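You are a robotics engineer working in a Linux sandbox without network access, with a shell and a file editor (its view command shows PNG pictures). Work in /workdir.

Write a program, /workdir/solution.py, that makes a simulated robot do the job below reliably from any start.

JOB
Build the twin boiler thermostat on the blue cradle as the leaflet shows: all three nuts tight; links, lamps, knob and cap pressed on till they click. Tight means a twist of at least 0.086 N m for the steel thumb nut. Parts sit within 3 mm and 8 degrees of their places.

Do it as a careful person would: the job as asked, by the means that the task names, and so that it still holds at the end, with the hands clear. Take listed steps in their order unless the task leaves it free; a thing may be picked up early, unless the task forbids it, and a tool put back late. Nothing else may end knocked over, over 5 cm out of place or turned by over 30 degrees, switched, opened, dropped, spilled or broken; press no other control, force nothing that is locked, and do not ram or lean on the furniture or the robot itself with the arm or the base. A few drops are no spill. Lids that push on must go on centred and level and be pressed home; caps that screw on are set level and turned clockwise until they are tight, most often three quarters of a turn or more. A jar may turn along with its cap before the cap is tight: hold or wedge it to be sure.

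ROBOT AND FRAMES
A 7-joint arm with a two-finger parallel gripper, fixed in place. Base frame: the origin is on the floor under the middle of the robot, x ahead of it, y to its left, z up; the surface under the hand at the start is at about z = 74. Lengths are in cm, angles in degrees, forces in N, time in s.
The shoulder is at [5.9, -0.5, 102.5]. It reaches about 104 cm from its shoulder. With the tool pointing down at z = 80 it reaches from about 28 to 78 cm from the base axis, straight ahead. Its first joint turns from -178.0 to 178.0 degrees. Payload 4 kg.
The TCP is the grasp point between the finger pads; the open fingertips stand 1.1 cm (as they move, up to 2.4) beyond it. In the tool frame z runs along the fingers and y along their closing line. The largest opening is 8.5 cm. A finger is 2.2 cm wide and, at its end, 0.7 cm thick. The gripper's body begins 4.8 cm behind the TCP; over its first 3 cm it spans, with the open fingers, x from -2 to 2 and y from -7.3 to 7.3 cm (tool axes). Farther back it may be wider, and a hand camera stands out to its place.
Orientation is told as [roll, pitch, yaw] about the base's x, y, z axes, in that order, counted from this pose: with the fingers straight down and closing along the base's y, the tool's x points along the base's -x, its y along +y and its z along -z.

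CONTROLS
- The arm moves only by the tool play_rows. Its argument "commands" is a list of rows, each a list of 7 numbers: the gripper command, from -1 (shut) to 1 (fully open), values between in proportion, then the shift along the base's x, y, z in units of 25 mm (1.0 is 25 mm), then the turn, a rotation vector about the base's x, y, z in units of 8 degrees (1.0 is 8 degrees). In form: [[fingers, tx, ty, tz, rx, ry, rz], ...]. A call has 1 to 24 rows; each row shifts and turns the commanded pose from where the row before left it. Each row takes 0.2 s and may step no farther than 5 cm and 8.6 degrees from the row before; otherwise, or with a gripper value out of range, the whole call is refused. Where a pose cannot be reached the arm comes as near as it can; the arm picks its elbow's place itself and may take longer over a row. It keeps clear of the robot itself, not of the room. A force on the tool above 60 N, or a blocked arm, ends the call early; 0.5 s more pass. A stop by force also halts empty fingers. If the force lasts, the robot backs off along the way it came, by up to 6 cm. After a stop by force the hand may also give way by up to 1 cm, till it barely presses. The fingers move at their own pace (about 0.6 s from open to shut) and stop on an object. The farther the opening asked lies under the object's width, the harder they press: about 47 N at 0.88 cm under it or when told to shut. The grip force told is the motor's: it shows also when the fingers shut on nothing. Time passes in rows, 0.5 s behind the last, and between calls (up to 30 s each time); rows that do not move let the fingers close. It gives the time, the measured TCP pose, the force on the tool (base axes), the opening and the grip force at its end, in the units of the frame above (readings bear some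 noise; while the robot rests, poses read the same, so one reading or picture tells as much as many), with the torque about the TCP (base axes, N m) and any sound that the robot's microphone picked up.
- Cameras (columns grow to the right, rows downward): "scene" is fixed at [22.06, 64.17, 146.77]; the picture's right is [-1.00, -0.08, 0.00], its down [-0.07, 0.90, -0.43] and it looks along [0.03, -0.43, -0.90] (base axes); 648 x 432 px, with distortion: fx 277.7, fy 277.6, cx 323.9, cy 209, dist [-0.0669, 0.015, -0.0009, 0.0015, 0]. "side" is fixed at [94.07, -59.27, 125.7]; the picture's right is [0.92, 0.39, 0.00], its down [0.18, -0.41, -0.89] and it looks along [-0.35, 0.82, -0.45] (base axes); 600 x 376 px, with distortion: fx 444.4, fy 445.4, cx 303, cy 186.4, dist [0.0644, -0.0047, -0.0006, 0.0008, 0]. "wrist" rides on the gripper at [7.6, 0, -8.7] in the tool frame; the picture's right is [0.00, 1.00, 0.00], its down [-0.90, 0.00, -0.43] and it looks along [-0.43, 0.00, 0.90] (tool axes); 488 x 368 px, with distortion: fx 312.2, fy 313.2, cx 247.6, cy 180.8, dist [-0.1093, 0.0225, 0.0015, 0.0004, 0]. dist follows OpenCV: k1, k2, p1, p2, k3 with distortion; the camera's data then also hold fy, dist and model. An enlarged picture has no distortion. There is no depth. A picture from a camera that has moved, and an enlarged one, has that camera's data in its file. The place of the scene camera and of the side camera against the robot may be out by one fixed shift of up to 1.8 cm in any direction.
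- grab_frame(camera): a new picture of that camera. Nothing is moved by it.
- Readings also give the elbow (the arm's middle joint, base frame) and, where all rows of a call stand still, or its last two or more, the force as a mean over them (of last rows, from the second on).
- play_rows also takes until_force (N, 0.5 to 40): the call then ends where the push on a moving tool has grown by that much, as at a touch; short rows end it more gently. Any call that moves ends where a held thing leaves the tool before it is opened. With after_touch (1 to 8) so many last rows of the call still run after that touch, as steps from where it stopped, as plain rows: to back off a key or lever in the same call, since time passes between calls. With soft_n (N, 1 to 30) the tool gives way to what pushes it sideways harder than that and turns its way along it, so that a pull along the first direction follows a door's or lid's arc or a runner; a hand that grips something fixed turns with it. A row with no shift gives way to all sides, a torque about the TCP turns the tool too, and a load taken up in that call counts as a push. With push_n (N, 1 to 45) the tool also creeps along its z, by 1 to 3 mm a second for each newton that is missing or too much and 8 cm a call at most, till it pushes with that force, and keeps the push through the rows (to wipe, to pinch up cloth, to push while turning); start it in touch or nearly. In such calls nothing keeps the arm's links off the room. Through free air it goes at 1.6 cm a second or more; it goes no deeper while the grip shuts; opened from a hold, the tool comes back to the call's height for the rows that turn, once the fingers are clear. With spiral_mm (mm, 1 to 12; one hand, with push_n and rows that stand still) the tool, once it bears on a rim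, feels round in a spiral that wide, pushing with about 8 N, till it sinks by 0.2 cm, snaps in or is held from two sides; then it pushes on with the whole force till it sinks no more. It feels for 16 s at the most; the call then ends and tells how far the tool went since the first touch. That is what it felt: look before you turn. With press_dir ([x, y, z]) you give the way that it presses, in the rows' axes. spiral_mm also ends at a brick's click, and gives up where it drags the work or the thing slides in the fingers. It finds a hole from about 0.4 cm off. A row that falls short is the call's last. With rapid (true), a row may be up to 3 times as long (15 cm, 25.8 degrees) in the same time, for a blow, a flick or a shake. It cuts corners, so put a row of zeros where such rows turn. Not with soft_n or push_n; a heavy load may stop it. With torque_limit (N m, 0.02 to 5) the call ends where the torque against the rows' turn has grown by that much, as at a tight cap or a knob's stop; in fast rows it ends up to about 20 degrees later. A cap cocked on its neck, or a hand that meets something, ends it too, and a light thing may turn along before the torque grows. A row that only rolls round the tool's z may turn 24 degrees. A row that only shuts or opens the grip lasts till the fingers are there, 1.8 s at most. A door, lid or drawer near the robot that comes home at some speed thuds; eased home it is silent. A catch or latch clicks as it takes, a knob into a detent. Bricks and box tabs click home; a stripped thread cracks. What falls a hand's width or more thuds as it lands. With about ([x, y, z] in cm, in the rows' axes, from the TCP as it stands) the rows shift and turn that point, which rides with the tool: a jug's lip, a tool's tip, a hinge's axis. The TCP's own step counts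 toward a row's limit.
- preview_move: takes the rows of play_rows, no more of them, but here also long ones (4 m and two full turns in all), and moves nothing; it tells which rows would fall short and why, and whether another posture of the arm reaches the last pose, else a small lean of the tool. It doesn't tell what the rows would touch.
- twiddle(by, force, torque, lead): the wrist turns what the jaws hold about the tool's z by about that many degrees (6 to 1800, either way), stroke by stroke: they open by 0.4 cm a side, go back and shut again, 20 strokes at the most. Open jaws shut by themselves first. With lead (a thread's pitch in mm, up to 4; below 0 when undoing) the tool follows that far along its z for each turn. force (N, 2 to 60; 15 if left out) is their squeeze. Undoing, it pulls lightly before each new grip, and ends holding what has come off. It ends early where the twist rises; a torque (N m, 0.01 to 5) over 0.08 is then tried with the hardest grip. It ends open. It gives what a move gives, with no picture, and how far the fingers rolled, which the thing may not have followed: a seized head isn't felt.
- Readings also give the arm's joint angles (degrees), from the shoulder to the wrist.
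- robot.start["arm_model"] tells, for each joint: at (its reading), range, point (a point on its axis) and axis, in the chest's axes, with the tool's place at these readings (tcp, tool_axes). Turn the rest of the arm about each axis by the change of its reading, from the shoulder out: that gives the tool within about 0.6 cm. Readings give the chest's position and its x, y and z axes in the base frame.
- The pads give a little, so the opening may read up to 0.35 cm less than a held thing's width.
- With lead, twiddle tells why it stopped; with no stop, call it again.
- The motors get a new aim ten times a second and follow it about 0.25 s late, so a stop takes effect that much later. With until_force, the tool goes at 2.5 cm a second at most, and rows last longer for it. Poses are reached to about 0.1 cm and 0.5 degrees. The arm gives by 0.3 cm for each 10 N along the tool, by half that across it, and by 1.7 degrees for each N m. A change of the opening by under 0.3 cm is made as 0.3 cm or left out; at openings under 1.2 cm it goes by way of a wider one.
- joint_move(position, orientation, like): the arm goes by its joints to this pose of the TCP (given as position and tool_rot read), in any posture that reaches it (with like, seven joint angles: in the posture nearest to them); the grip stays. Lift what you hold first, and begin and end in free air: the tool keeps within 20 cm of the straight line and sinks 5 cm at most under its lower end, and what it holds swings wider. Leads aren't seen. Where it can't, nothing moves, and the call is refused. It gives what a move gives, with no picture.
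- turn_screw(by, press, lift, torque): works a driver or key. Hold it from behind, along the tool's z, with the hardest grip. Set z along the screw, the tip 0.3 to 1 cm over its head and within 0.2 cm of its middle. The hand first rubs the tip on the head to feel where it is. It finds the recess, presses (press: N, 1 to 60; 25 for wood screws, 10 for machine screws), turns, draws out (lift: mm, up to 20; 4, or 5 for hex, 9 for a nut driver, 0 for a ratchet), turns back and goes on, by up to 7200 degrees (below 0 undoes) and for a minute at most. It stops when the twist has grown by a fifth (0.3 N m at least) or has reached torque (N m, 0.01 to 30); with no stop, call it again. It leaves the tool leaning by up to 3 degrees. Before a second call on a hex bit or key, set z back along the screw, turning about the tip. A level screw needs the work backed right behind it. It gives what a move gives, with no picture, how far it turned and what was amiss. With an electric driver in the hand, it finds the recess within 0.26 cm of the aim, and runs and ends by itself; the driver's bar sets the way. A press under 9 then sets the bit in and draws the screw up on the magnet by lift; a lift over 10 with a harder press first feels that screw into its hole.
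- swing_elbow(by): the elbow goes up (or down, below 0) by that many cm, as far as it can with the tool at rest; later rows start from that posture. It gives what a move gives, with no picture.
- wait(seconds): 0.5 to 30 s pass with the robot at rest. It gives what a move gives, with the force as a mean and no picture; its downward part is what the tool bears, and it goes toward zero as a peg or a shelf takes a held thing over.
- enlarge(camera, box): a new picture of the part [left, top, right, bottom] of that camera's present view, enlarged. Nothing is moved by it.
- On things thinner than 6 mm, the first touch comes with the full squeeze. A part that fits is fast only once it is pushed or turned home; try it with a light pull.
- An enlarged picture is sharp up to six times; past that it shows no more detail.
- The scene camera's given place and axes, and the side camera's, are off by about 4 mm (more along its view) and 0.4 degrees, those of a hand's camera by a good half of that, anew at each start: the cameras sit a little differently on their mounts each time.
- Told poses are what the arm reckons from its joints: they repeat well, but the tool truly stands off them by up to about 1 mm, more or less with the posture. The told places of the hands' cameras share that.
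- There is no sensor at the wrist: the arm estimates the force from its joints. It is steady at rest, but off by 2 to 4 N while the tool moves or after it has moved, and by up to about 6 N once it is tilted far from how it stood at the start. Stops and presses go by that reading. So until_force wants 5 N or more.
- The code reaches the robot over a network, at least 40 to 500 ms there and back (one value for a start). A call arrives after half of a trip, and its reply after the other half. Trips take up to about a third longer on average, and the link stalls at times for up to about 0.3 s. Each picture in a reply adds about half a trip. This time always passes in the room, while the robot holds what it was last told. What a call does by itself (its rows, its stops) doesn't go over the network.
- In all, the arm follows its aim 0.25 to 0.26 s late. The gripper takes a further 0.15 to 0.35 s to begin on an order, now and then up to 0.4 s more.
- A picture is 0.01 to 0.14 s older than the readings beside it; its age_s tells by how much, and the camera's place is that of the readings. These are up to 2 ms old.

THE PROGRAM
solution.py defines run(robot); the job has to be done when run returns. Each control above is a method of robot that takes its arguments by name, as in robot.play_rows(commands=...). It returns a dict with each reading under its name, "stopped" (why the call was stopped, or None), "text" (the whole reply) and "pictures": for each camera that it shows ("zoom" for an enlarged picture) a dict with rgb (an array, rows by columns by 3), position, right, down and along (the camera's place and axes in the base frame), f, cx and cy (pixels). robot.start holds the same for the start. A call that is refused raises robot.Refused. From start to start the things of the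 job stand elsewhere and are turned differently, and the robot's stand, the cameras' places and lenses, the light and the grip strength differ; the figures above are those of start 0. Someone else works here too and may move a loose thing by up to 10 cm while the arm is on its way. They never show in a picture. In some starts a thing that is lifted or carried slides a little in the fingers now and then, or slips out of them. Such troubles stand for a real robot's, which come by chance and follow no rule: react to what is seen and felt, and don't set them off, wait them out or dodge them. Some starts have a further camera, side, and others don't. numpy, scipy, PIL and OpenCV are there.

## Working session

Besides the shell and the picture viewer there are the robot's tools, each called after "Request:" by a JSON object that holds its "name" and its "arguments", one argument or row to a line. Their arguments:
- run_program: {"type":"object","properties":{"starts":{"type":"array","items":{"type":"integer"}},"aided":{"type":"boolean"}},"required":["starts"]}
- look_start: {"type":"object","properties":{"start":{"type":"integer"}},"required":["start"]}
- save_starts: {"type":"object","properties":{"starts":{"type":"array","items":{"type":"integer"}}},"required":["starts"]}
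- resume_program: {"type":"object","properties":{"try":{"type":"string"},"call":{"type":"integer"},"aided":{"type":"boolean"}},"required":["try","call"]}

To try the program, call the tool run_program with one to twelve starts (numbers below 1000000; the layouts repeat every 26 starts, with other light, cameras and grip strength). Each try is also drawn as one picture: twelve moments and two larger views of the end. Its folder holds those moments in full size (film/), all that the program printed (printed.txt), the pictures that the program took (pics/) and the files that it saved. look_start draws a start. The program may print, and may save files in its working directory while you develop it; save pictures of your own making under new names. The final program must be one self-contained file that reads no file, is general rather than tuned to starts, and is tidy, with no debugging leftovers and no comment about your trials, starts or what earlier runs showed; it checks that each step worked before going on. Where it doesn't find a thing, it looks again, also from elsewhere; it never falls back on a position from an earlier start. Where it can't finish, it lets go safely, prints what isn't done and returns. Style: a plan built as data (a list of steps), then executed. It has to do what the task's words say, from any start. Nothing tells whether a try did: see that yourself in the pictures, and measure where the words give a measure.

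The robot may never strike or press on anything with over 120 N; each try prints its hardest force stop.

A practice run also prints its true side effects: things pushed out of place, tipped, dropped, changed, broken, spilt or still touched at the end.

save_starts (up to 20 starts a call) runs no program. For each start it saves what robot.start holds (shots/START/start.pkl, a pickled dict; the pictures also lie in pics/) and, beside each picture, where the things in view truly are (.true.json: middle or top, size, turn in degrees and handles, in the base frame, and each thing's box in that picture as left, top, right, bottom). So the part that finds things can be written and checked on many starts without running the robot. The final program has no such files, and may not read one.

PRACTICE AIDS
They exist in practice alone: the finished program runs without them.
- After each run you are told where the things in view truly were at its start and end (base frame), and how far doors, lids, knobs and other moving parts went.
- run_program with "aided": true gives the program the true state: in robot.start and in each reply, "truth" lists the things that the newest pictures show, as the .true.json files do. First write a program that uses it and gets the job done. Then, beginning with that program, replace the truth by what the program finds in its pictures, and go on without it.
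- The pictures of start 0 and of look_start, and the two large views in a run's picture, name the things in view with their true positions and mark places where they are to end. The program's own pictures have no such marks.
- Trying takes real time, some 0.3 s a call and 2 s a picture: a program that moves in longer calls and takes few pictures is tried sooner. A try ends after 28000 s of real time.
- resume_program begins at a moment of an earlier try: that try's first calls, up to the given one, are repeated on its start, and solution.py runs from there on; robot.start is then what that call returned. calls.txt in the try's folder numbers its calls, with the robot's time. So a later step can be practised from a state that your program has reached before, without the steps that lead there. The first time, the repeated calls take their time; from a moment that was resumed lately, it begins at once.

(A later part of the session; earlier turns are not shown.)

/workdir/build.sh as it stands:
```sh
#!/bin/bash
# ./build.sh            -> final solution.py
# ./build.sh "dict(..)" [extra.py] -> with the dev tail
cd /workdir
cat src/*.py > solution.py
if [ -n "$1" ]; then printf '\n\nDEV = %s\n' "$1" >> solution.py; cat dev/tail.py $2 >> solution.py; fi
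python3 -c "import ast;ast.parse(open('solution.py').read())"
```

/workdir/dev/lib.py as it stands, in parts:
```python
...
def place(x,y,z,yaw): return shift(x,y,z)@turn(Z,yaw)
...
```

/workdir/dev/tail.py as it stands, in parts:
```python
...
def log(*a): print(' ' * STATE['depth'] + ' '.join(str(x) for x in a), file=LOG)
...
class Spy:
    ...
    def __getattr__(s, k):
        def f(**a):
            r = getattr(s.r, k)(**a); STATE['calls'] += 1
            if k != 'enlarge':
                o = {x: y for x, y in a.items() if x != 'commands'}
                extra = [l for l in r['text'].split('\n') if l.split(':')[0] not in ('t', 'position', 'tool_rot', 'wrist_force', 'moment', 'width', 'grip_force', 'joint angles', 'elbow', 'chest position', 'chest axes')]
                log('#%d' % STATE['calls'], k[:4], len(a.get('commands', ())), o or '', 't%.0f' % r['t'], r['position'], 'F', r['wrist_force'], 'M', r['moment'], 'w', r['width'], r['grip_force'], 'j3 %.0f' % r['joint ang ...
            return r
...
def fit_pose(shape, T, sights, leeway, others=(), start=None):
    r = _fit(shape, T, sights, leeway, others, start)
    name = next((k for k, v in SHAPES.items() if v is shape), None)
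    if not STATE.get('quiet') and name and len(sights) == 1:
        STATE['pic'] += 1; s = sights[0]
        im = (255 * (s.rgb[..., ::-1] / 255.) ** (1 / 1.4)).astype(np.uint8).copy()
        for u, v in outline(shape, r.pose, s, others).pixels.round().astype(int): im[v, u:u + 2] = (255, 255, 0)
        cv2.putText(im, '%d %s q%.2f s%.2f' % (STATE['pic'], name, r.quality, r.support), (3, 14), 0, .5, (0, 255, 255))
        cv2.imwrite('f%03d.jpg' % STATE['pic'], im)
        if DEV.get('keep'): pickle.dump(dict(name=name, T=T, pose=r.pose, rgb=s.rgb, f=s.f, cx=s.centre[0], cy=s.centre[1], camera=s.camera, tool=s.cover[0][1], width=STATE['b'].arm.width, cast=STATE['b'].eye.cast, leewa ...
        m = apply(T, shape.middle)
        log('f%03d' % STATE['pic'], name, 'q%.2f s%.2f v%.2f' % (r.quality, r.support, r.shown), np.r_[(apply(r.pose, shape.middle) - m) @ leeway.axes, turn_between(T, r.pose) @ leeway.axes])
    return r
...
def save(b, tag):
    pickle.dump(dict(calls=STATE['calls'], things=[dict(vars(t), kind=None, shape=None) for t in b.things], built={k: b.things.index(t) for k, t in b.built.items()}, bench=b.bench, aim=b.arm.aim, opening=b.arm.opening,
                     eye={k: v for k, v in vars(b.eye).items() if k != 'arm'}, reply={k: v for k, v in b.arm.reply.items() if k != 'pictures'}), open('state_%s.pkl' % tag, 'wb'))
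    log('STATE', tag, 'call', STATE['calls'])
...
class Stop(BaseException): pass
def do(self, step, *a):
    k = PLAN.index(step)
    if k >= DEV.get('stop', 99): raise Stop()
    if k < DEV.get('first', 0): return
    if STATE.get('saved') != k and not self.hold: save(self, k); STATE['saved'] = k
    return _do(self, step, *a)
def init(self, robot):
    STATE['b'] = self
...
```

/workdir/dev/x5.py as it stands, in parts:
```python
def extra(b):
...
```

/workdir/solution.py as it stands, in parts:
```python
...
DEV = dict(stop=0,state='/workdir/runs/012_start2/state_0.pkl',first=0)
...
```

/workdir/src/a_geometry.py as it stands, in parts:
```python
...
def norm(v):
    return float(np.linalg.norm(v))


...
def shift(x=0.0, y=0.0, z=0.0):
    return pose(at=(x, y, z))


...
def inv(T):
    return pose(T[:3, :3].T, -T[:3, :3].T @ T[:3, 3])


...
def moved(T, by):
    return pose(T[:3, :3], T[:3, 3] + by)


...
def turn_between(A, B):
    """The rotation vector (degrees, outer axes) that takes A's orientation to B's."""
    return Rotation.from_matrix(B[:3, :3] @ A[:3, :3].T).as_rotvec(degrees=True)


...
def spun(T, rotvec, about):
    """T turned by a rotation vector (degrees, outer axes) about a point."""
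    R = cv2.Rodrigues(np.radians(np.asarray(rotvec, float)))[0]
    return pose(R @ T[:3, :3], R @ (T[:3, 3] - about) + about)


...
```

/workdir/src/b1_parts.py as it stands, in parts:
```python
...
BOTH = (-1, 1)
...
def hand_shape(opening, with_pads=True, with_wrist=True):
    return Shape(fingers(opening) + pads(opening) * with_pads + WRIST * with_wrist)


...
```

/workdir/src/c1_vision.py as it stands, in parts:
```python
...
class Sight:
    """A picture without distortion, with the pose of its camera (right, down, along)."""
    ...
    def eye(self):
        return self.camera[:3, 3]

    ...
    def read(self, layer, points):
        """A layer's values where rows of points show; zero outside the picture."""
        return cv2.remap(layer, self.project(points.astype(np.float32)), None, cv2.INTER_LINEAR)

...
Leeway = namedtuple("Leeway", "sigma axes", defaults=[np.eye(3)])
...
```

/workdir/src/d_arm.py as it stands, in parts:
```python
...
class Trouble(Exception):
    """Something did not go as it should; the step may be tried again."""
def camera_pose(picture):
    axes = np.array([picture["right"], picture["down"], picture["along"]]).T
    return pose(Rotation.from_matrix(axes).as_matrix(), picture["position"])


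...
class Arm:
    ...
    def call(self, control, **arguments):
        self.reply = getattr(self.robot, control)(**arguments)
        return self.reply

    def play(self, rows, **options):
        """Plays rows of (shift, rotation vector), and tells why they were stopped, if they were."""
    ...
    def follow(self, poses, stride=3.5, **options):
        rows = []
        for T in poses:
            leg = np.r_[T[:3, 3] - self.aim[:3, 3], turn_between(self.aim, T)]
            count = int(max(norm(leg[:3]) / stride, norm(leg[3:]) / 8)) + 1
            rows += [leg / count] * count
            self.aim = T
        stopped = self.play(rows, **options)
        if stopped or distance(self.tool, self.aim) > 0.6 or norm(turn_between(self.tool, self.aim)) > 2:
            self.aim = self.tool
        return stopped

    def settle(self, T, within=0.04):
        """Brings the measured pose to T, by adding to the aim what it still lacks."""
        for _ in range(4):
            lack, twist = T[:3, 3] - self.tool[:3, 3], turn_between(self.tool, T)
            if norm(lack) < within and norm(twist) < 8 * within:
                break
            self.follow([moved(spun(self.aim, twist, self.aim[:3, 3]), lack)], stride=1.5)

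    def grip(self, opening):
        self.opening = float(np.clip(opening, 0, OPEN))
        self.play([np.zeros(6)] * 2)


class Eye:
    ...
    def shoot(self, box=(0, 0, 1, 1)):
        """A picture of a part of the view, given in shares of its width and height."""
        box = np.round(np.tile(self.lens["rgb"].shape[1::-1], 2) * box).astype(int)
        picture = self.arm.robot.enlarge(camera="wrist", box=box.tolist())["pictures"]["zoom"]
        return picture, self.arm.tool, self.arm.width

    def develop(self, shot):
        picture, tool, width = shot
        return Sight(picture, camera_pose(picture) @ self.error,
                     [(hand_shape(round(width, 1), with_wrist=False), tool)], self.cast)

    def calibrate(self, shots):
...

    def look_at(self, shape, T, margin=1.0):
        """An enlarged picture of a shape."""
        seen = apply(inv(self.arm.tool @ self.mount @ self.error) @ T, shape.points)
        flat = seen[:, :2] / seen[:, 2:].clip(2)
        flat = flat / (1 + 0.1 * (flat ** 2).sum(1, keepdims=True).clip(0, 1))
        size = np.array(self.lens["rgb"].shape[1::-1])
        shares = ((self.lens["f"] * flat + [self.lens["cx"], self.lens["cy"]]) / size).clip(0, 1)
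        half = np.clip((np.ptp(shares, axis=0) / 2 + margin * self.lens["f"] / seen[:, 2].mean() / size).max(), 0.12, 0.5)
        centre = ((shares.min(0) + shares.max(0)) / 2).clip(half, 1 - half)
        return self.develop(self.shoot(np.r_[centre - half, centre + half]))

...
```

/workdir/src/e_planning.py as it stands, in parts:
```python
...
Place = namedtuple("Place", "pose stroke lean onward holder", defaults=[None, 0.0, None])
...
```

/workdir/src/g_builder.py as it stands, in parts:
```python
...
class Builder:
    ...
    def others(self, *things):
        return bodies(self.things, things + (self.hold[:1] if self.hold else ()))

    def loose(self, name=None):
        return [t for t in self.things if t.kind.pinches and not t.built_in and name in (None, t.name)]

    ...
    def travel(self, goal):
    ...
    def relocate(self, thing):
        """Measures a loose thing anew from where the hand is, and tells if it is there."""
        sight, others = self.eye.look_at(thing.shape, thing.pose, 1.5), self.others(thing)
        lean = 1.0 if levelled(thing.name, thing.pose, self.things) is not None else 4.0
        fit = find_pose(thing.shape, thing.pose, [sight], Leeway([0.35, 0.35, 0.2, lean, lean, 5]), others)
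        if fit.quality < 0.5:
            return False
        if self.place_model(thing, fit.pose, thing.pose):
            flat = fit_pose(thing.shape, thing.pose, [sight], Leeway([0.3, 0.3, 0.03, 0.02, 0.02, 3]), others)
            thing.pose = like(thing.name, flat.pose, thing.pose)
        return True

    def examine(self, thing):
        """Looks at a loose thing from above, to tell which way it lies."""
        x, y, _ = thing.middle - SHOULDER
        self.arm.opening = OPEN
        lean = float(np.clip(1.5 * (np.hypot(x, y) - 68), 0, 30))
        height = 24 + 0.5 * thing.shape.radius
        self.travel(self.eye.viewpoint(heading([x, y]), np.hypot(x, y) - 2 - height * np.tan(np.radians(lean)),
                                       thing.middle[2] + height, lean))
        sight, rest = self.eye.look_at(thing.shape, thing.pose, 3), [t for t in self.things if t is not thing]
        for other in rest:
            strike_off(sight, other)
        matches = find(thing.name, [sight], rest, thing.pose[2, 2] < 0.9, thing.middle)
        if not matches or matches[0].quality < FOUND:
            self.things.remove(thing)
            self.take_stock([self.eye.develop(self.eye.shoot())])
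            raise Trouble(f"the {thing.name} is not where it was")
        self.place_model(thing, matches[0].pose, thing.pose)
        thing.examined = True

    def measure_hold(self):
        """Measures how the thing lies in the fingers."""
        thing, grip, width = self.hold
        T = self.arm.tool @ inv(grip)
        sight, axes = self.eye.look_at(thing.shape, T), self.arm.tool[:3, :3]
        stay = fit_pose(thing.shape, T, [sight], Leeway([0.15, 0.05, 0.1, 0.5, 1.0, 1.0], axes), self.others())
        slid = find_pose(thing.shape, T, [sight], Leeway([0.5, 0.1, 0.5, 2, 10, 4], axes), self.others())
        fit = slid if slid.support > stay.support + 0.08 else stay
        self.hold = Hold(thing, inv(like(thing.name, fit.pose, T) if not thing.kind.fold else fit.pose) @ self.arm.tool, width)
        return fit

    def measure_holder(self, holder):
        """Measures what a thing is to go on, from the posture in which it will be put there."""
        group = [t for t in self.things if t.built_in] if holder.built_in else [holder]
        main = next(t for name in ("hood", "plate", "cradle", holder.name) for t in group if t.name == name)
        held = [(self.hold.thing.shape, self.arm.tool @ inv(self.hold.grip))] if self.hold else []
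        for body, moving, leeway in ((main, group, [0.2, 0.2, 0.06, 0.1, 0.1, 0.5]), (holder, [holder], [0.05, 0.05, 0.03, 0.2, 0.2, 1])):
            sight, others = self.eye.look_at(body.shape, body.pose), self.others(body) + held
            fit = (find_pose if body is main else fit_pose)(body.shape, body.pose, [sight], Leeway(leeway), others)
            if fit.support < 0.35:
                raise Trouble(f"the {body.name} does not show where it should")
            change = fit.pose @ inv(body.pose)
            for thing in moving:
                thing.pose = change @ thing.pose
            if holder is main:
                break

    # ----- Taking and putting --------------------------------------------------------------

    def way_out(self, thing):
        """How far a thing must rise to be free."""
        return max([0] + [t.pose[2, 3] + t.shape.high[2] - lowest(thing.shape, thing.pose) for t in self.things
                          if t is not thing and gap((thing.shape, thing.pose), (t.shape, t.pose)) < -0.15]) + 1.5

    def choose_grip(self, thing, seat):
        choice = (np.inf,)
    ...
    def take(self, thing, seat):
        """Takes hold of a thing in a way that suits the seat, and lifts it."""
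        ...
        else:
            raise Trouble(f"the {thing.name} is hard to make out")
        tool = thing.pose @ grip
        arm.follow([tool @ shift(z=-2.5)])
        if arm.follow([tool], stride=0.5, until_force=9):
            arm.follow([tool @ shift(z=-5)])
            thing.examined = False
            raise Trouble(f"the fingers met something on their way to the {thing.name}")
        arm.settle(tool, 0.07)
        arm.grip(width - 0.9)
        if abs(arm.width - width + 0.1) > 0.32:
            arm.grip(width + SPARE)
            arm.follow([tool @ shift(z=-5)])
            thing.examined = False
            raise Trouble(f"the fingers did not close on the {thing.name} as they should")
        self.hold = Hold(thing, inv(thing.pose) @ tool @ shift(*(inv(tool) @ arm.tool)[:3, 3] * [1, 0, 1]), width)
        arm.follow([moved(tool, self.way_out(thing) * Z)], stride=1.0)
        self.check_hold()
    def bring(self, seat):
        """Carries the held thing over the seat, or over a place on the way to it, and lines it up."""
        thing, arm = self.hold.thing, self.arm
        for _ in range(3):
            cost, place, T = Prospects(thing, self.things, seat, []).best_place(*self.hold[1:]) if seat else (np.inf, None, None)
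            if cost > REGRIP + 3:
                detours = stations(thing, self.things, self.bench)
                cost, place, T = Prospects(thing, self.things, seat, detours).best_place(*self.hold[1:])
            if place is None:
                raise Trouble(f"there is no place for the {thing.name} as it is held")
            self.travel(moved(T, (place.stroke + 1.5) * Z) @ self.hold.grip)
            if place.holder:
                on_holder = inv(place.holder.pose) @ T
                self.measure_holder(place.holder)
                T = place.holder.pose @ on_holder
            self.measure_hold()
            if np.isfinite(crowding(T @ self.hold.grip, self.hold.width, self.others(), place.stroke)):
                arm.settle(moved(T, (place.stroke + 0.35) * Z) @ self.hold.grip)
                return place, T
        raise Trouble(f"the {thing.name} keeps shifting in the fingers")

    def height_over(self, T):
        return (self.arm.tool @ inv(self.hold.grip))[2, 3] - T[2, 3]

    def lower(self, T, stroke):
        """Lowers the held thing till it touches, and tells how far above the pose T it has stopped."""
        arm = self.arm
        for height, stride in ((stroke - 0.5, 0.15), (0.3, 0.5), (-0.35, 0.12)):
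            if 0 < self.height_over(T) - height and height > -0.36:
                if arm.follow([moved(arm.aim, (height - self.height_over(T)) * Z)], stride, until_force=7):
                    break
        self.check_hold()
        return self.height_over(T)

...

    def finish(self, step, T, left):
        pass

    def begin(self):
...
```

```bash
cd /workdir && python3 - <<'EOF'
import re
p='src/d_arm.py'; s=open(p).read()
a=s.index("        stopped = self.play(rows, **options)\n        if stopped or distance"); b=s.index("    def grip(self, opening)")
s=s[:a]+'''        stopped = self.play(rows, **options)
        if stopped:
            self.aim = self.tool
        elif not options:
            # The aim follows the readings, but for a share of what friction in the joints explains.
            lack, twist = self.aim[:3, 3] - self.tool[:3, 3], turn_between(self.tool, self.aim)
            self.aim = moved(spun(self.tool, twist * 0.3 / max(norm(twist), 0.45), self.tool[:3, 3]),
                             lack * 0.06 / max(norm(lack), 0.09))
        return stopped

'''+s[b:]
open(p,'w').write(s)
p='src/g_builder.py'; s=open(p).read()
s=s.replace("        arm.settle(tool, 0.07)\n","")
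a=s.index("    def measure_holder"); b=s.index("    # ----- Taking and putting")
s=s[:a]+'''    def measure_holder(self, holder, lookouts):
        """Measures what a thing is to go on, from postures like the one in which it will be put there."""
        group = [t for t in self.things if t.built_in] if holder.built_in else [holder]
        main = next(t for name in ("hood", "plate", "cradle", holder.name) for t in group if t.name == name)
        stages = [(main, group, [0.2, 0.2, 0.08, 0.1, 0.1, 0.5]), (holder, [holder], [0.05, 0.05, 0.03, 0.2, 0.2, 1])]
        stages, views = stages[:1 + (holder is not main)], []
        for tool in lookouts:
            self.travel(tool)
            views.append([self.eye.look_at(body.shape, body.pose, self.hold) for body, _, _ in stages])
        for (body, moving, leeway), sights in zip(stages, zip(*views)):
            fit = (find_pose if body is main else fit_pose)(body.shape, body.pose, sights, Leeway(leeway), self.others(body))
            if fit.support < 0.35:
                raise Trouble(f"the {body.name} does not show where it should")
            change = fit.pose @ inv(body.pose)
            for thing in moving:
                thing.pose = change @ thing.pose

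'''+s[b:]
s=s.replace('''            self.travel(moved(T, (place.stroke + 1.5) * Z) @ self.hold.grip)
            if place.holder:
                on_holder = inv(place.holder.pose) @ T
                self.measure_holder(place.holder)
                T = place.holder.pose @ on_holder
            self.measure_hold()
''','''            hover = moved(T, (place.stroke + 1.5) * Z) @ self.hold.grip
            if place.holder:
                on_holder = inv(place.holder.pose) @ T
                aside = [moved(hover, 8 * s * T[:3, 1] + Z) for s in BOTH]
                self.measure_holder(place.holder, aside if thing.shape.radius > 8 else [hover])
                T = place.holder.pose @ on_holder
            self.travel(moved(T, (place.stroke + 1.5) * Z) @ self.hold.grip)
            self.measure_hold()
''')
s=s.replace("arm.settle(moved(T, (place.stroke + 0.35) * Z) @ self.hold.grip)","arm.follow([moved(T, (place.stroke + 0.35) * Z) @ self.hold.grip], stride=0.5)")
s=s.replace("sight, others = self.eye.look_at(thing.shape, thing.pose, 1.5), self.others(thing)","sight, others = self.eye.look_at(thing.shape, thing.pose, margin=1.5), self.others(thing)")
s=s.replace("self.eye.look_at(thing.shape, thing.pose, 3)","self.eye.look_at(thing.shape, thing.pose, margin=3)")
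open(p,'w').write(s)
p='src/d_arm.py'; s=open(p).read()
s=s.replace('''    def develop(self, shot):
        picture, tool, width = shot
        return Sight(picture, camera_pose(picture) @ self.error,
                     [(hand_shape(round(width, 1), with_wrist=False), tool)], self.cast)
''','''    def develop(self, shot, hold=None):
        picture, tool, width = shot
        cover = [(hand_shape(round(width, 1), with_wrist=False), tool)]
        cover += [(hold.thing.shape, tool @ inv(hold.grip))] if hold else []
        return Sight(picture, camera_pose(picture) @ self.error, cover, self.cast)
''')
s=s.replace("def look_at(self, shape, T, margin=1.0):","def look_at(self, shape, T, hold=None, margin=1.0):").replace("return self.develop(self.shoot(np.r_[centre - half, centre + half]))","return self.develop(self.shoot(np.r_[centre - half, centre + half]), hold)")
open(p,'w').write(s)
p='dev/tail.py'; s=open(p).read()
s=s.replace("if not STATE.get('quiet') and name and len(sights) == 1:\n        STATE['pic'] += 1; s = sights[0]","for s in sights if not STATE.get('quiet') and name and len(sights) <= 2 and STATE['b'].bench is not None else ():\n        STATE['pic'] += 1")
s=s.replace("""'elbow', 'chest position', 'chest axes')]""","""'elbow', 'chest position', 'chest axes', 'mean force') and not l.startswith('joints allow')]""")
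open(p,'w').write(s)
EOF
cat > lg.sh <<'EOF'
#!/bin/bash
# lg.sh RUN [from [to]] : the log without tracebacks
grep -v '^  File\|^ *[~^][~^]*$' $(ls -d /workdir/runs/$1* | head -1)/log.txt | sed -n "${2:-1},${3:-\$}p" | cut -c1-${W:-230}
EOF
chmod +x lg.sh; ./build.sh "dict(stop=7,keep=1,state='/workdir/runs/012_start2/state_0.pkl',first=0)"
```

```text
(no output)
```

Request:
{"name": "resume_program", "arguments": {
  "try": "012_start2",
  "call": 29
}}

```text
start 2: the program ran to its end; ended at 257 s after 117 calls; force stops 0; side effects: none; picture: runs/015_start2/film.png
truly, at the start (base frame, cm): back plate middle [18.1, 42.8, 77.7], turned -3.0 degrees; brass immersion sleeve middle [7.2, 71.6, 77.0], turned 71.0 degrees; brass immersion sleeve middle [33.6, 20.7, 77.0], turned -66.0 degrees; control thermostat middle [46.4, 40.2, 75.7], turned 80.0 degrees; safety limiter middle [44.5, 48.3, 76.1], turned -164.0 degrees; clamp bar middle [4.2, 53.8, 74.4], turned 149.0 degrees; terminal block middle [51.7, 20.4, 75.7], turned -45.0 degrees; cable gland middle [59.2, 12.9, 75.4], turned -45.0 degrees; terminal block middle [55.2, 16.9, 75.7], turned -45.0 degrees; cable gland middle [63.1, 9.0, 75.4], turned -45.0 degrees; housing hood middle [65.5, 21.0, 76.8], turned -45.0 degrees; link plug middle [47.1, 15.8, 75.1], turned -45.0 degrees; link plug middle [50.6, 12.3, 75.1], turned -45.0 degrees; steel thumb nut middle [44.8, 11.4, 74.9], turned -45.0 degrees; steel thumb nut middle [48.7, 7.6, 74.9], turned -45.0 degrees; steel thumb nut middle [52.6, 3.7, 74.9], turned -45.0 degrees
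truly, at the end (base frame, cm): back plate middle [41.8, 34.7, 83.9], turned -45.0 degrees; brass immersion sleeve middle [43.8, 32.7, 79.0], turned -45.0 degrees; brass immersion sleeve middle [39.7, 36.8, 79.0], turned 14.0 degrees; control thermostat middle [46.4, 40.2, 75.7], turned 80.0 degrees; safety limiter middle [44.5, 48.3, 76.1], turned -164.0 degrees; clamp bar middle [4.2, 53.8, 74.4], turned 149.0 degrees; terminal block middle [36.5, 40.0, 82.5], turned -45.0 degrees; cable gland middle [34.7, 41.7, 82.2], turned 135.0 degrees; terminal block middle [47.1, 29.4, 82.5], turned 135.0 degrees; cable gland middle [48.8, 27.7, 82.2], turned -45.0 degrees; housing hood middle [65.5, 21.0, 76.8], turned -45.0 degrees; link plug middle [47.1, 15.8, 75.1], turned -45.0 degrees; link plug middle [50.6, 12.3, 75.1], turned -45.0 degrees; steel thumb nut middle [44.8, 11.4, 74.9], turned -45.0 degrees; steel thumb nut middle [48.7, 7.6, 74.9], turned -45.0 degrees; steel thumb nut middle [52.6, 3.7, 74.9], turned -45.0 degrees
real 238 s, calls 146
```

```bash
cd /workdir && W=190 ./lg.sh 015 | grep -v '> choose\|> relocate\|= relocate\|> measure\|> let_go\|> move\|> finish' | sed 's/ M \[[^]]*\]//' | head -120
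```

```text
STATE 0 call 29
> do back plate (0s)
  > take plate (0s)
   #30 play 24  t40 [38.19, 41.4, 88.17] F [0.9, 0.1, -1.5] w 6.84 0.1 j3 -18 
   #31 play 9  t43 [17.92, 42.75, 81.28] F [1.6, 0.7, -0.7] w 6.81 0.0 j3 -15 
    f001 plate q0.85 s0.82 v0.84 [ 0.05  0.06 -0.01 -0.05  0.09 -0.1 ]
    f002 plate q0.85 s0.82 v0.84 [ 0.01 -0.   -0.   -0.    0.    0.02]
   #33 play 1  t45 [17.9, 42.76, 78.7] F [-0.2, 0.6, 0.9] w 6.81 0.0 j3 -14 
   #34 play 5 {'until_force': 9} t46 [17.97, 42.75, 76.22] F [0.2, 0.2, 0.5] w 6.84 0.1 j3 -12 
   #35 play 2  t48 [17.97, 42.75, 76.2] F [0.9, -0.2, 0.8] w 5.8 50.3 j3 -12 
   #36 play 2  t49 [17.99, 42.74, 77.75] F [-0.1, 1.3, -3.7] w 5.8 50.5 j3 -14 
  > bring (11s)
    #37 play 12  t52 [36.06, 29.02, 85.4] F [1.2, 0.3, -0.9] w 5.8 50.0 j3 -5 
    #39 play 8  t55 [47.28, 40.36, 85.38] F [-1.8, 0.2, -2.6] w 5.8 50.5 j3 -4 
    f003 cradle q0.78 s0.65 v0.37 [ 0.02 -0.02  0.16 -0.05  0.03 -0.11]
    f004 cradle q0.78 s0.65 v0.37 [ 0.02 -0.02  0.16 -0.05  0.03 -0.11]
   #41 play 5  t58 [41.63, 34.64, 84.58] F [0.2, 0.9, -2.8] w 5.8 50.4 j3 -5 
    f005 plate q0.84 s0.87 v0.66 [ 0.07 -0.02 -0.07 -0.14 -0.27  0.13]
    f006 plate q0.84 s0.87 v0.66 [ 0.07 -0.02 -0.07 -0.14 -0.28  0.14]
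   #43 play 3  t60 [41.57, 34.66, 83.35] F [0.0, -0.2, -2.2] w 5.8 50.2 j3 -5 
  > lower (24s)
   #44 play 6 {'until_force': 7} t62 [41.58, 34.66, 82.52] F [1.5, -1.7, -1.7] w 5.8 50.5 j3 -5 
   #45 play 5 {'until_force': 7} t64 [41.63, 34.68, 82.42] F [-0.2, 0.2, -2.2] w 5.8 50.2 j3 -5 stopped in row 5: the force on the tool changed by as much as was asked;
  = lower 0.11
  #46 play 2  t65 [41.54, 34.75, 82.43] F [0.8, 1.2, 1.2] w 6.53 0.0 j3 -5 
  #47 play 4  t67 [41.51, 34.72, 87.47] F [-0.6, 2.3, -2.2] w 6.53 0.0 j3 -5 
STATE 1 call 47
> do left sleeve (31s)
  > take sleeve (31s)
   #48 play 23  t73 [33.42, 20.83, 86.78] F [-1.3, 0.6, 0.8] w 2.73 0.1 j3 -35 
    f007 sleeve q0.89 s0.85 v0.94 [  0.02  -0.23   0.05  -0.4    0.01 -22.89]
    f008 sleeve q0.87 s0.82 v0.94 [ 0.    0.    0.01 -0.    0.   -0.45]
   #50 play 3  t75 [33.51, 20.55, 84.27] F [0.4, 0.5, -0.1] w 2.73 0.1 j3 -26 
   #51 play 5 {'until_force': 9} t76 [33.58, 20.6, 81.75] F [0.3, 1.2, 0.5] w 2.73 0.0 j3 -24 
   #52 play 2  t78 [33.56, 20.58, 81.75] F [-0.6, 1.2, 0.5] w 1.72 47.2 j3 -24 
   #53 play 2  t79 [33.54, 20.61, 83.27] F [-0.5, 0.9, -1.7] w 1.72 47.4 j3 -25 
  > bring (41s)
    #54 play 15  t84 [39.53, 36.7, 90.38] F [-0.1, 0.8, -0.5] w 1.72 47.8 j3 -45 
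    f009 plate q0.81 s0.81 v0.59 [ 0.03  0.04  0.02  0.01  0.03 -0.07]
   #56 play 3  t86 [39.58, 36.77, 90.45] F [-0.7, -0.4, -1.4] w 1.72 47.7 j3 -45 
    f010 sleeve q0.71 s0.67 v0.94 [ 0.   -0.02  0.03  0.5  -0.32 -0.25]
    f011 sleeve q0.70 s0.64 v0.94 [-0.16 -0.01  0.29  0.67  0.74  0.35]
   #58 play 3  t87 [39.57, 36.7, 89.23] F [0.2, 0.9, 0.1] w 1.72 47.5 j3 -46 
  > lower (53s)
   #59 play 6 {'until_force': 7} t89 [39.61, 36.68, 88.53] F [0.4, -0.5, 0.5] w 1.72 47.1 j3 -46 
   #60 play 9 {'until_force': 7} t92 [39.62, 36.74, 83.97] F [1.2, 0.3, -0.1] w 1.72 47.4 j3 -43 
   #61 play 5 {'until_force': 7} t94 [39.61, 36.72, 83.75] F [-1.0, 0.4, 0.5] w 1.72 47.7 j3 -43 stopped in row 5: the force on the tool changed by as much as was asked
  = lower 0.0
  #62 play 2  t96 [39.62, 36.72, 83.75] F [-0.9, 0.8, 0.3] w 2.44 0.1 j3 -43 
  #63 play 4  t97 [39.59, 36.64, 88.78] F [0.0, -0.1, -2.5] w 2.44 0.1 j3 -45 
STATE 2 call 63
> do right sleeve (65s)
  > take sleeve (65s)
   #64 play 20  t102 [7.01, 69.69, 86.59] F [-0.4, 0.2, -0.8] w 2.73 0.1 j3 -29 
    f012 sleeve q0.85 s0.81 v0.88 [  0.06  -0.09  -0.15  -0.01   0.1  -18.78]
    f013 sleeve q0.82 s0.75 v0.88 [ 0.01  0.02  0.   -0.    0.   -0.27]
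   #66 play 3  t104 [6.65, 70.35, 84.34] F [-0.7, 0.3, -1.5] w 2.76 0.0 j3 -21 
   #67 play 6 {'until_force': 9} t106 [6.89, 70.92, 81.88] F [-0.7, 0.7, -1.4] w 2.73 0.0 j3 -20 
   #68 play 2  t108 [6.88, 70.91, 81.86] F [-0.6, 0.6, -1.4] w 1.72 46.0 j3 -20 
   #69 play 2  t109 [6.88, 70.93, 83.35] F [-0.6, 0.8, -2.9] w 1.72 45.9 j3 -20 
  > bring (75s)
    #70 play 24  t115 [34.79, 25.67, 91.96] F [-0.1, 0.7, -0.6] w 1.72 45.5 j3 11 
    #71 play 5  t117 [43.31, 33.13, 90.49] F [-0.5, 1.6, 0.6] w 1.72 45.8 j3 10 
    f014 plate q0.81 s0.76 v0.60 [-0.02  0.05  0.02 -0.02 -0.04 -0.12]
   #73 play 3  t119 [43.27, 33.1, 90.53] F [-0.3, 0.9, 0.6] w 1.72 45.4 j3 10 
    f015 sleeve q0.72 s0.77 v0.92 [-0.02 -0.    0.06  0.04 -0.4   0.2 ]
    f016 sleeve q0.73 s0.78 v0.92 [-0.03 -0.    0.07  0.02 -0.38  0.23]
   #75 play 3  t121 [43.2, 33.13, 89.42] F [0.6, 1.1, 1.2] w 1.72 45.5 j3 11 
  > lower (91s)
   #76 play 6 {'until_force': 7} t123 [43.21, 33.16, 88.61] F [0.7, 0.8, 0.3] w 1.72 44.9 j3 11 
   #77 play 9 {'until_force': 7} t126 [43.22, 33.13, 84.16] F [0.0, 0.3, 1.2] w 1.72 45.2 j3 11 
   #78 play 6 {'until_force': 7} t128 [43.19, 33.14, 84.01] F [1.2, 1.1, 2.0] w 1.72 45.2 j3 11 stopped in row 6: the force on the tool changed by as much as was asked;
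  = lower 0.1
  #79 play 2  t129 [43.2, 33.15, 84.01] F [1.3, 1.3, 1.8] w 2.44 0.1 j3 11 
  #80 play 4  t131 [42.24, 34.15, 88.87] F [1.3, 0.5, -2.0] w 2.44 0.1 j3 11 
STATE 3 call 80
> do left gland (102s)
  > take gland (102s)
   #81 play 18  t136 [58.6, 13.41, 83.25] F [0.3, -0.2, 0.5] w 4.03 0.0 j3 7 
    f017 gland q0.74 s0.65 v0.94 [ 0.01  0.04 -0.    0.25  0.38 -0.06]
    f018 gland q0.72 s0.63 v0.94 [ 0.01 -0.    0.01  0.    0.   -0.01]
   #83 play 1  t137 [58.59, 13.48, 80.9] F [0.0, 0.7, -1.5] w 4.03 0.1 j3 7 
   #84 play 6 {'until_force': 9} t139 [58.61, 13.44, 78.27] F [0.8, 0.8, 0.5] w 4.03 0.1 j3 7 
   #85 play 2  t141 [58.61, 13.46, 78.32] F [0.8, 0.5, 0.5] w 2.99 61.2 j3 7 
   #86 play 2  t143 [58.63, 13.45, 79.82] F [0.4, 0.4, -1.7] w 2.99 60.9 j3 7 
  > bring (113s)
    #87 play 24  t148 [40.28, 18.69, 92.0] F [0.2, -1.9, -0.3] w 2.99 60.8 j3 -8 
    #88 play 24  t154 [28.22, 29.32, 92.01] F [1.8, -0.2, -0.5] w 2.99 60.9 j3 -37 
    #89 play 9  t156 [35.1, 41.42, 88.02] F [1.9, 1.5, -0.3] w 2.99 60.9 j3 -34 
    f019 plate q0.75 s0.77 v0.47 [-0.02 -0.04  0.06 -0.01  0.04  0.09]
   #91 play 3  t158 [35.18, 41.26, 88.11] F [0.6, 1.2, 0.0] w 2.99 60.9 j3 -34 
    f020 gland q0.62 s0.60 v0.92 [-0.03 -0.01  0.12  0.15 -0.18 -0.51]
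    f021 gland q0.63 s0.61 v0.93 [-0.09 -0.02  0.22  0.43 -0.6  -0.39]
   #93 play 3  t160 [35.13, 41.18, 87.07] F [0.0, -0.1, 0.6] w 2.99 60.9 j3 -34 
  > lower (132s)
   #94 play 6 {'until_force': 7} t162 [35.15, 41.21, 86.23] F [0.3, 1.5, -0.3] w 2.99 61.0 j3 -33 
   #95 play 2 {'until_force': 7} t164 [35.16, 41.19, 85.66] F [0.1, -0.2, 1.3] w 2.99 60.8 j3 -33 
   #96 play 7 {'until_force': 7} t166 [35.12, 41.18, 85.12] F [0.5, -2.7, 5.2] w 2.99 61.0 j3 -33 
  = lower -0.16
  #97 play 2  t168 [35.12, 41.18, 85.12] F [0.1, -0.4, 0.3] w 3.69 0.0 j3 -33 
  #98 play 4  t169 [35.14, 41.21, 89.9] F [0.2, 0.3, -2.3] w 3.69 0.1 j3 -35 
STATE 4 call 98
> do right gland (142s)
  > take gland (142s)
   #99 play 24  t175 [53.64, 26.25, 92.11] F [0.3, 2.4, -0.3] w 3.95 0.1 j3 -8 
   #100 play 20  t180 [62.46, 9.56, 83.36] F [-0.1, -0.9, 0.6] w 3.95 0.1 j3 10 
    f022 gland q0.71 s0.64 v0.94 [ 0.06  0.02 -0.    0.26  0.39 -0.23]
    f023 gland q0.69 s0.61 v0.94 [ 0.01 -0.    0.    0.    0.    0.01]
   #102 play 1  t181 [62.47, 9.58, 80.87] F [-0.6, 0.6, 0.4] w 3.95 0.0 j3 10 
   #103 play 6 {'until_force': 9} t183 [62.52, 9.6, 78.35] F [0.4, 0.5, 0.5] w 3.95 0.0 j3 10 
   #104 play 2  t185 [62.52, 9.59, 78.36] F [0.6, 0.5, 0.8] w 2.99 50.1 j3 10 
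   #105 play 2  t186 [62.5, 9.58, 79.86] F [0.3, 1.4, -2.5] w 2.99 50.1 j3 10 
  > bring (156s)
    #106 play 13  t190 [48.07, 28.2, 88.14] F [0.7, 0.9, 0.1] w 2.99 50.0 j3 11 
    f024 plate q0.77 s0.76 v0.53 [ 0.04  0.05 -0.03 -0.01  0.03 -0.07]
   #108 play 3  t192 [48.14, 28.31, 88.14] F [0.5, 1.3, 0.0] w 2.99 50.1 j3 11 
    f025 gland q0.69 s0.62 v0.93 [-0.02  0.02  0.08 -0.02 -0.67  0.04]
    f026 gland q0.69 s0.63 v0.94 [-0.04  0.02  0.12 -0.21 -0.85 -0.08]
   #110 play 3  t194 [48.14, 28.24, 86.99] F [0.1, 0.9, 0.7] w 2.99 50.0 j3 11 
  > lower (164s)
```

View /workdir/runs/015_start2/film.png

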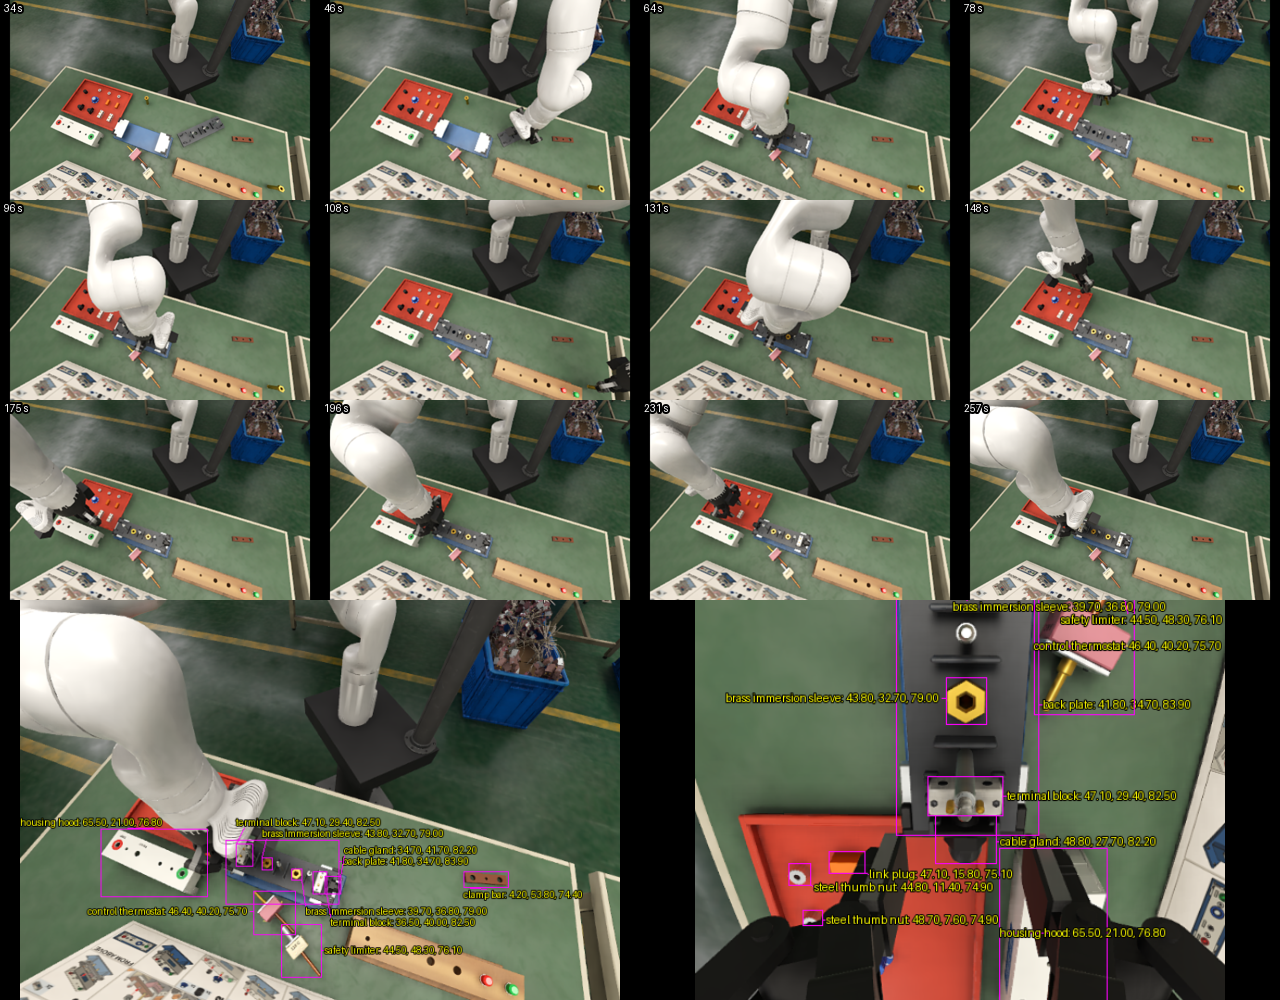

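```bash
cd /workdir && python3 - <<'EOF'
p='src/g_builder.py'; s=open(p).read()
s=s.replace('''        for height, stride in ((stroke - 0.5, 0.15), (0.3, 0.5), (-0.35, 0.12)):
            if 0 < self.height_over(T) - height and height > -0.36:
''','''        for height, stride in ((stroke - 0.5, 0.15), (0.3, 0.5), (-0.6, 0.12)):
            if self.height_over(T) > height + 0.1:
''')
s=s.replace('''    def finish(self, step, T, left):
        pass
''','''    def press(self, T):
        for force in (15, 28, 40):
            self.arm.follow([moved(self.arm.aim, -(self.height_over(T) + 0.6 + 0.04 * force) * Z)], 0.2, until_force=force)
            if "click" in self.arm.reply["text"]:
                return True
        return False

    def finish(self, step, T, left):
        if step.finish == "press":
            self.press(T)
''')
s=s.replace("Leeway([0.15, 0.05, 0.1, 0.5, 1.0, 1.0], axes)","Leeway([0.12, 0.05, 0.04, 0.5, 1.0, 1.0], axes)")
open(p,'w').write(s)
p='dev/tail.py'; s=open(p).read()
s=s.replace("""    if k >= DEV.get('stop', 99): raise Stop()
    if k < DEV.get('first', 0): return
    if STATE.get('saved') != k and not self.hold: save(self, k); STATE['saved'] = k
""","""    if k < DEV.get('first', 0): return
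    if STATE.get('saved') != k and not self.hold: save(self, k); STATE['saved'] = k
    if k >= DEV.get('stop', 99): raise Stop()
""")
s=s.replace("' '.join(extra)[:400])","' '.join(extra).replace('the force on the tool changed by as much as was asked', 'TOUCH')[:500])")
open(p,'w').write(s)
EOF
cat > res.sh <<'EOF'
#!/bin/bash
# res.sh RUN K STOP [extra.py] : build for resuming RUN before step K; prints the call to resume from
R=$(ls -d /workdir/runs/$1* | head -1)
/workdir/build.sh "dict(stop=$3,keep=1,state='$R/state_$2.pkl',first=$2)" $4
echo $(basename $R) $(grep "^STATE $2 " $R/log.txt)
EOF
chmod +x res.sh; ./res.sh 015 6 12; head -3 runs/015_start2/calls.txt; tail -2 runs/015_start2/calls.txt; grep '#45' runs/015_start2/log.txt
```

```text
015_start2 STATE 6 call 130
1 5.5 s play_rows
2 6.5 s play_rows
3 6.7 s enlarge
145 255.0 s play_rows
146 256.6 s play_rows
   #45 play 5 {'until_force': 7} t64 [41.63, 34.68, 82.42] F [-0.2, 0.2, -2.2] M [-0.08, 0.04, 0.17] w 5.8 50.2 j3 -5 stopped in row 5: the force on the tool changed by as much as was asked; the commanded pose now lies on the row's line, as far along as the tool got
```

Request:
{"name": "resume_program", "arguments": {
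  "try": "015_start2",
  "call": 130
}}

```text
start 2: the program ran to its end; ended at 201 s after 1 calls; force stops 0; side effects: none; picture: runs/016_start2/film.png
truly, at the start (base frame, cm): back plate middle [18.1, 42.8, 77.7], turned -3.0 degrees; brass immersion sleeve middle [7.2, 71.6, 77.0], turned 71.0 degrees; brass immersion sleeve middle [33.6, 20.7, 77.0], turned -66.0 degrees; control thermostat middle [46.4, 40.2, 75.7], turned 80.0 degrees; safety limiter middle [44.5, 48.3, 76.1], turned -164.0 degrees; clamp bar middle [4.2, 53.8, 74.4], turned 149.0 degrees; terminal block middle [51.7, 20.4, 75.7], turned -45.0 degrees; cable gland middle [59.2, 12.9, 75.4], turned -45.0 degrees; terminal block middle [55.2, 16.9, 75.7], turned -45.0 degrees; cable gland middle [63.1, 9.0, 75.4], turned -45.0 degrees; housing hood middle [65.5, 21.0, 76.8], turned -45.0 degrees; link plug middle [47.1, 15.8, 75.1], turned -45.0 degrees; link plug middle [50.6, 12.3, 75.1], turned -45.0 degrees; steel thumb nut middle [44.8, 11.4, 74.9], turned -45.0 degrees; steel thumb nut middle [48.7, 7.6, 74.9], turned -45.0 degrees; steel thumb nut middle [52.6, 3.7, 74.9], turned -45.0 degrees
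truly, at the end (base frame, cm): back plate middle [18.1, 41.9, 77.7], turned 2.0 degrees; brass immersion sleeve middle [7.2, 71.6, 77.0], turned 71.0 degrees; brass immersion sleeve middle [33.6, 20.7, 77.0], turned -66.0 degrees; control thermostat middle [46.4, 40.2, 75.7], turned 80.0 degrees; safety limiter middle [44.5, 48.3, 76.1], turned -164.0 degrees; clamp bar middle [4.2, 53.8, 74.4], turned 149.0 degrees; terminal block middle [51.7, 20.4, 75.7], turned -45.0 degrees; cable gland middle [59.2, 12.9, 75.4], turned -45.0 degrees; terminal block middle [55.2, 16.9, 75.7], turned -45.0 degrees; cable gland middle [63.1, 9.0, 75.4], turned -45.0 degrees; housing hood middle [65.5, 21.0, 76.8], turned -45.0 degrees; link plug middle [47.1, 15.8, 75.1], turned -45.0 degrees; link plug middle [50.6, 12.3, 75.1], turned -45.0 degrees; steel thumb nut middle [44.8, 11.4, 74.9], turned -45.0 degrees; steel thumb nut middle [48.7, 7.6, 74.9], turned -45.0 degrees; steel thumb nut middle [52.6, 3.7, 74.9], turned -45.0 degrees
seat)
    ~~~~~~~~~^^^^^^^^^^^^^
  File "solution.py", line 1642, in g
    try: r = f(self, *a, **k)
             ~^^^^^^^^^^^^^^^
  File "solution.py", line 1501, in take
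    self.travel(planned @ shift(z=-5))
    ~~~~~~~~~~~^^^^^^^^^^^^^^^^^^^^^^^
  File "solution.py", line 1368, in travel
    raise Trouble(f"the arm did not arrive ({stopped})")
<run_path>.Trouble: the arm did not arrive (None)

real 84 s, calls 131
```

```bash
cd /workdir && sed -i 's/; the commanded pose now lies on the row.s line, as far along as the tool got//' runs/016*/log.txt; W=200 ./lg.sh 016 | grep -v '> choose\|> relocate\|= relocate\|> measure\|> let_go\|> move\|> finish' | sed 's/ M \[[^]]*\]//' | sed -n '22,150p'
```

```text
(no output)
```

```bash
cd /workdir && ./lg.sh 016 1 8; ls runs/016_start2; sed -n '28,36p;128,132p' runs/016_start2/calls.txt; sed -n '28,36p;128,132p' runs/015_start2/calls.txt; grep '#130\|#131' runs/015_start2/log.txt | cut -c1-150; cat runs/016_start2/printed.txt | head -5
```

```text
STATE 6 call 130
> do right terminal block (82s)
 > move terminal (82s)
  > take terminal (82s)
   > choose_grip terminal (82s)
   #131 play 15  t201 [-4.71, 70.04, 93.75] F [0.9, 1.1, -2.9] M [-0.2, 0.09, -0.06] w 4.6 0.1 j3 -10 out of reach, approached as far as the arm can: row 1 (row 1: joint 4 at its end (1 is at the shoulder); short by 1.7 cm and 0.0
   ! take the arm did not arrive (None)
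  ! move the arm did not arrive (None)
calls.txt
film
film.png
log.txt
printed.txt
solution.py
state_6.pkl
28 33.6 s enlarge
29 34.0 s enlarge
30 40.5 s play_rows
31 43.0 s play_rows
32 43.3 s enlarge
33 44.6 s play_rows
34 46.3 s play_rows
35 48.1 s play_rows
36 49.3 s play_rows
128 196.2 s play_rows
129 197.8 s play_rows
130 199.3 s play_rows
131 201.2 s play_rows
28 33.6 s enlarge
29 34.0 s enlarge
30 40.5 s play_rows
31 43.0 s play_rows
32 43.3 s enlarge
33 44.6 s play_rows
34 46.3 s play_rows
35 48.1 s play_rows
36 49.3 s play_rows
128 224.2 s play_rows
129 225.8 s play_rows
130 227.4 s play_rows
131 231.3 s play_rows
132 231.6 s enlarge
  #130 play 4  t227 [36.31, 40.09, 89.37] F [2.5, -0.9, -1.0] M [0.17, 0.39, -0.08] w 4.37 0.1 j3 8 
   #131 play 15  t231 [55.08, 16.95, 82.37] F [1.6, -0.1, 0.4] M [0.02, 0.27, 0.04] w 4.63 0.1 j3 9 
seat)
    ~~~~~~~~~^^^^^^^^^^^^^
  File "solution.py", line 1642, in g
    try: r = f(self, *a, **k)
             ~^^^^^^^^^^^^^^^
```

View /workdir/runs/016_start2/film.png

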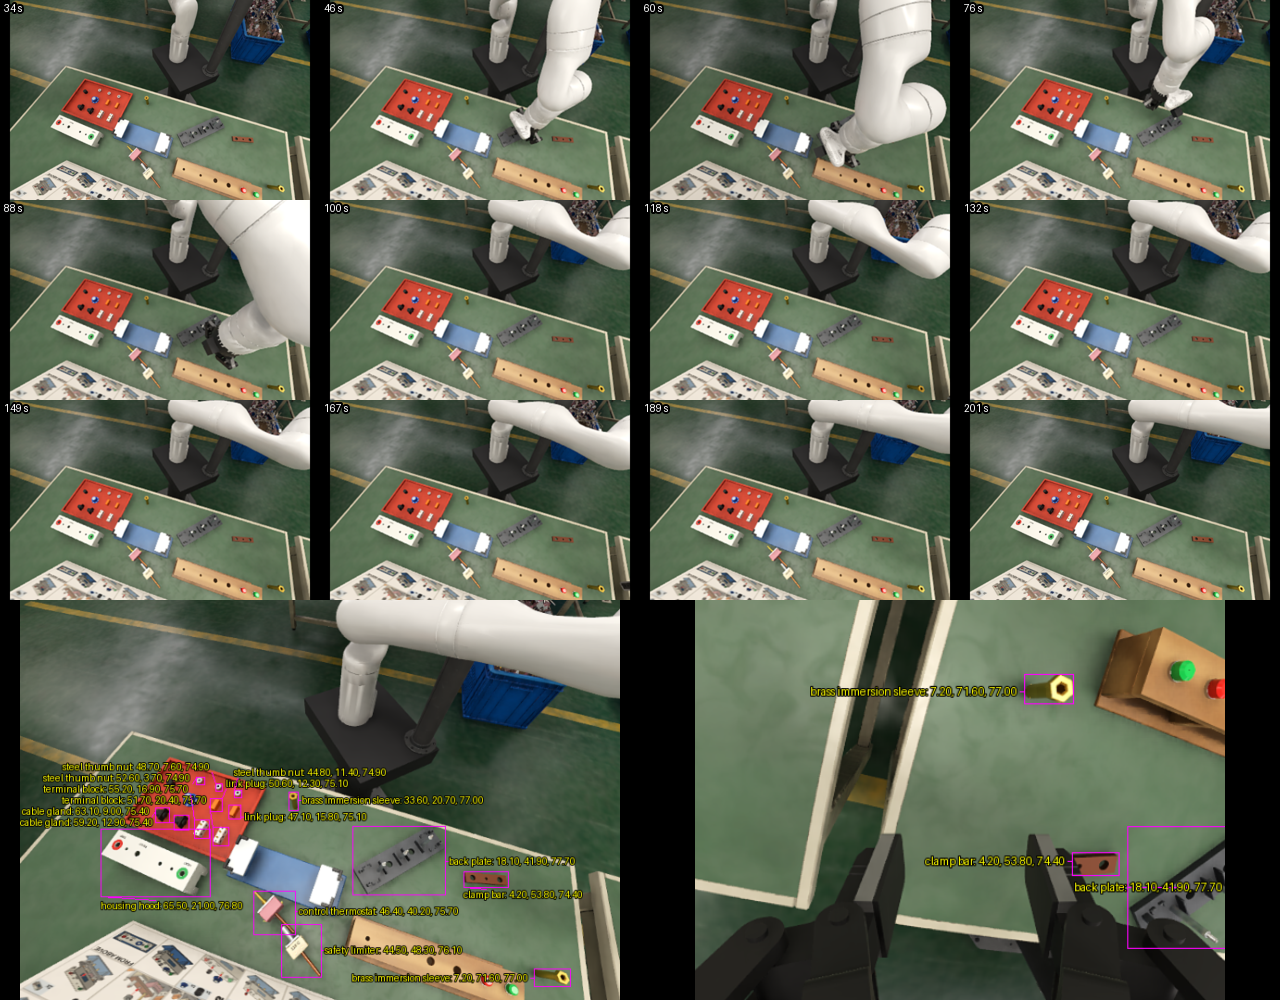

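```bash
cd /workdir && cat > dev/x6.py <<'EOF'

def extra(b):
    arm = b.arm
    nut = b.loose('nut')[0]
    b.take(nut, Place(b.built['cradle'].pose @ shift(0, 0, 8), 1, 5))
    T = nut.pose
    b.lower(T, 0.0)
    for by in (40, 80, 100, 130, 200, 400):
        y0, t0 = arm.tool, arm.reply['t']
        r = arm.call('twiddle', by=by, force=15)
        log('by', by, 'turned', turn_between(y0, arm.tool), 'dt', r['t'] - t0)
    r = arm.call('twiddle', by=360, force=15, torque=0.12, lead=0.8)
    log(r['text']); log(list(r))
EOF
sed -i "s/.replace('the force on the tool changed by as much as was asked', 'TOUCH')/.replace('the force on the tool changed by as much as was asked', 'TOUCH').replace(\"; the commanded pose now lies on the row's line, as far along as the tool got\", '')/" dev/tail.py; ./res.sh 012 0 0 dev/x6.py
```

```text
012_start2 STATE 0 call 29
```

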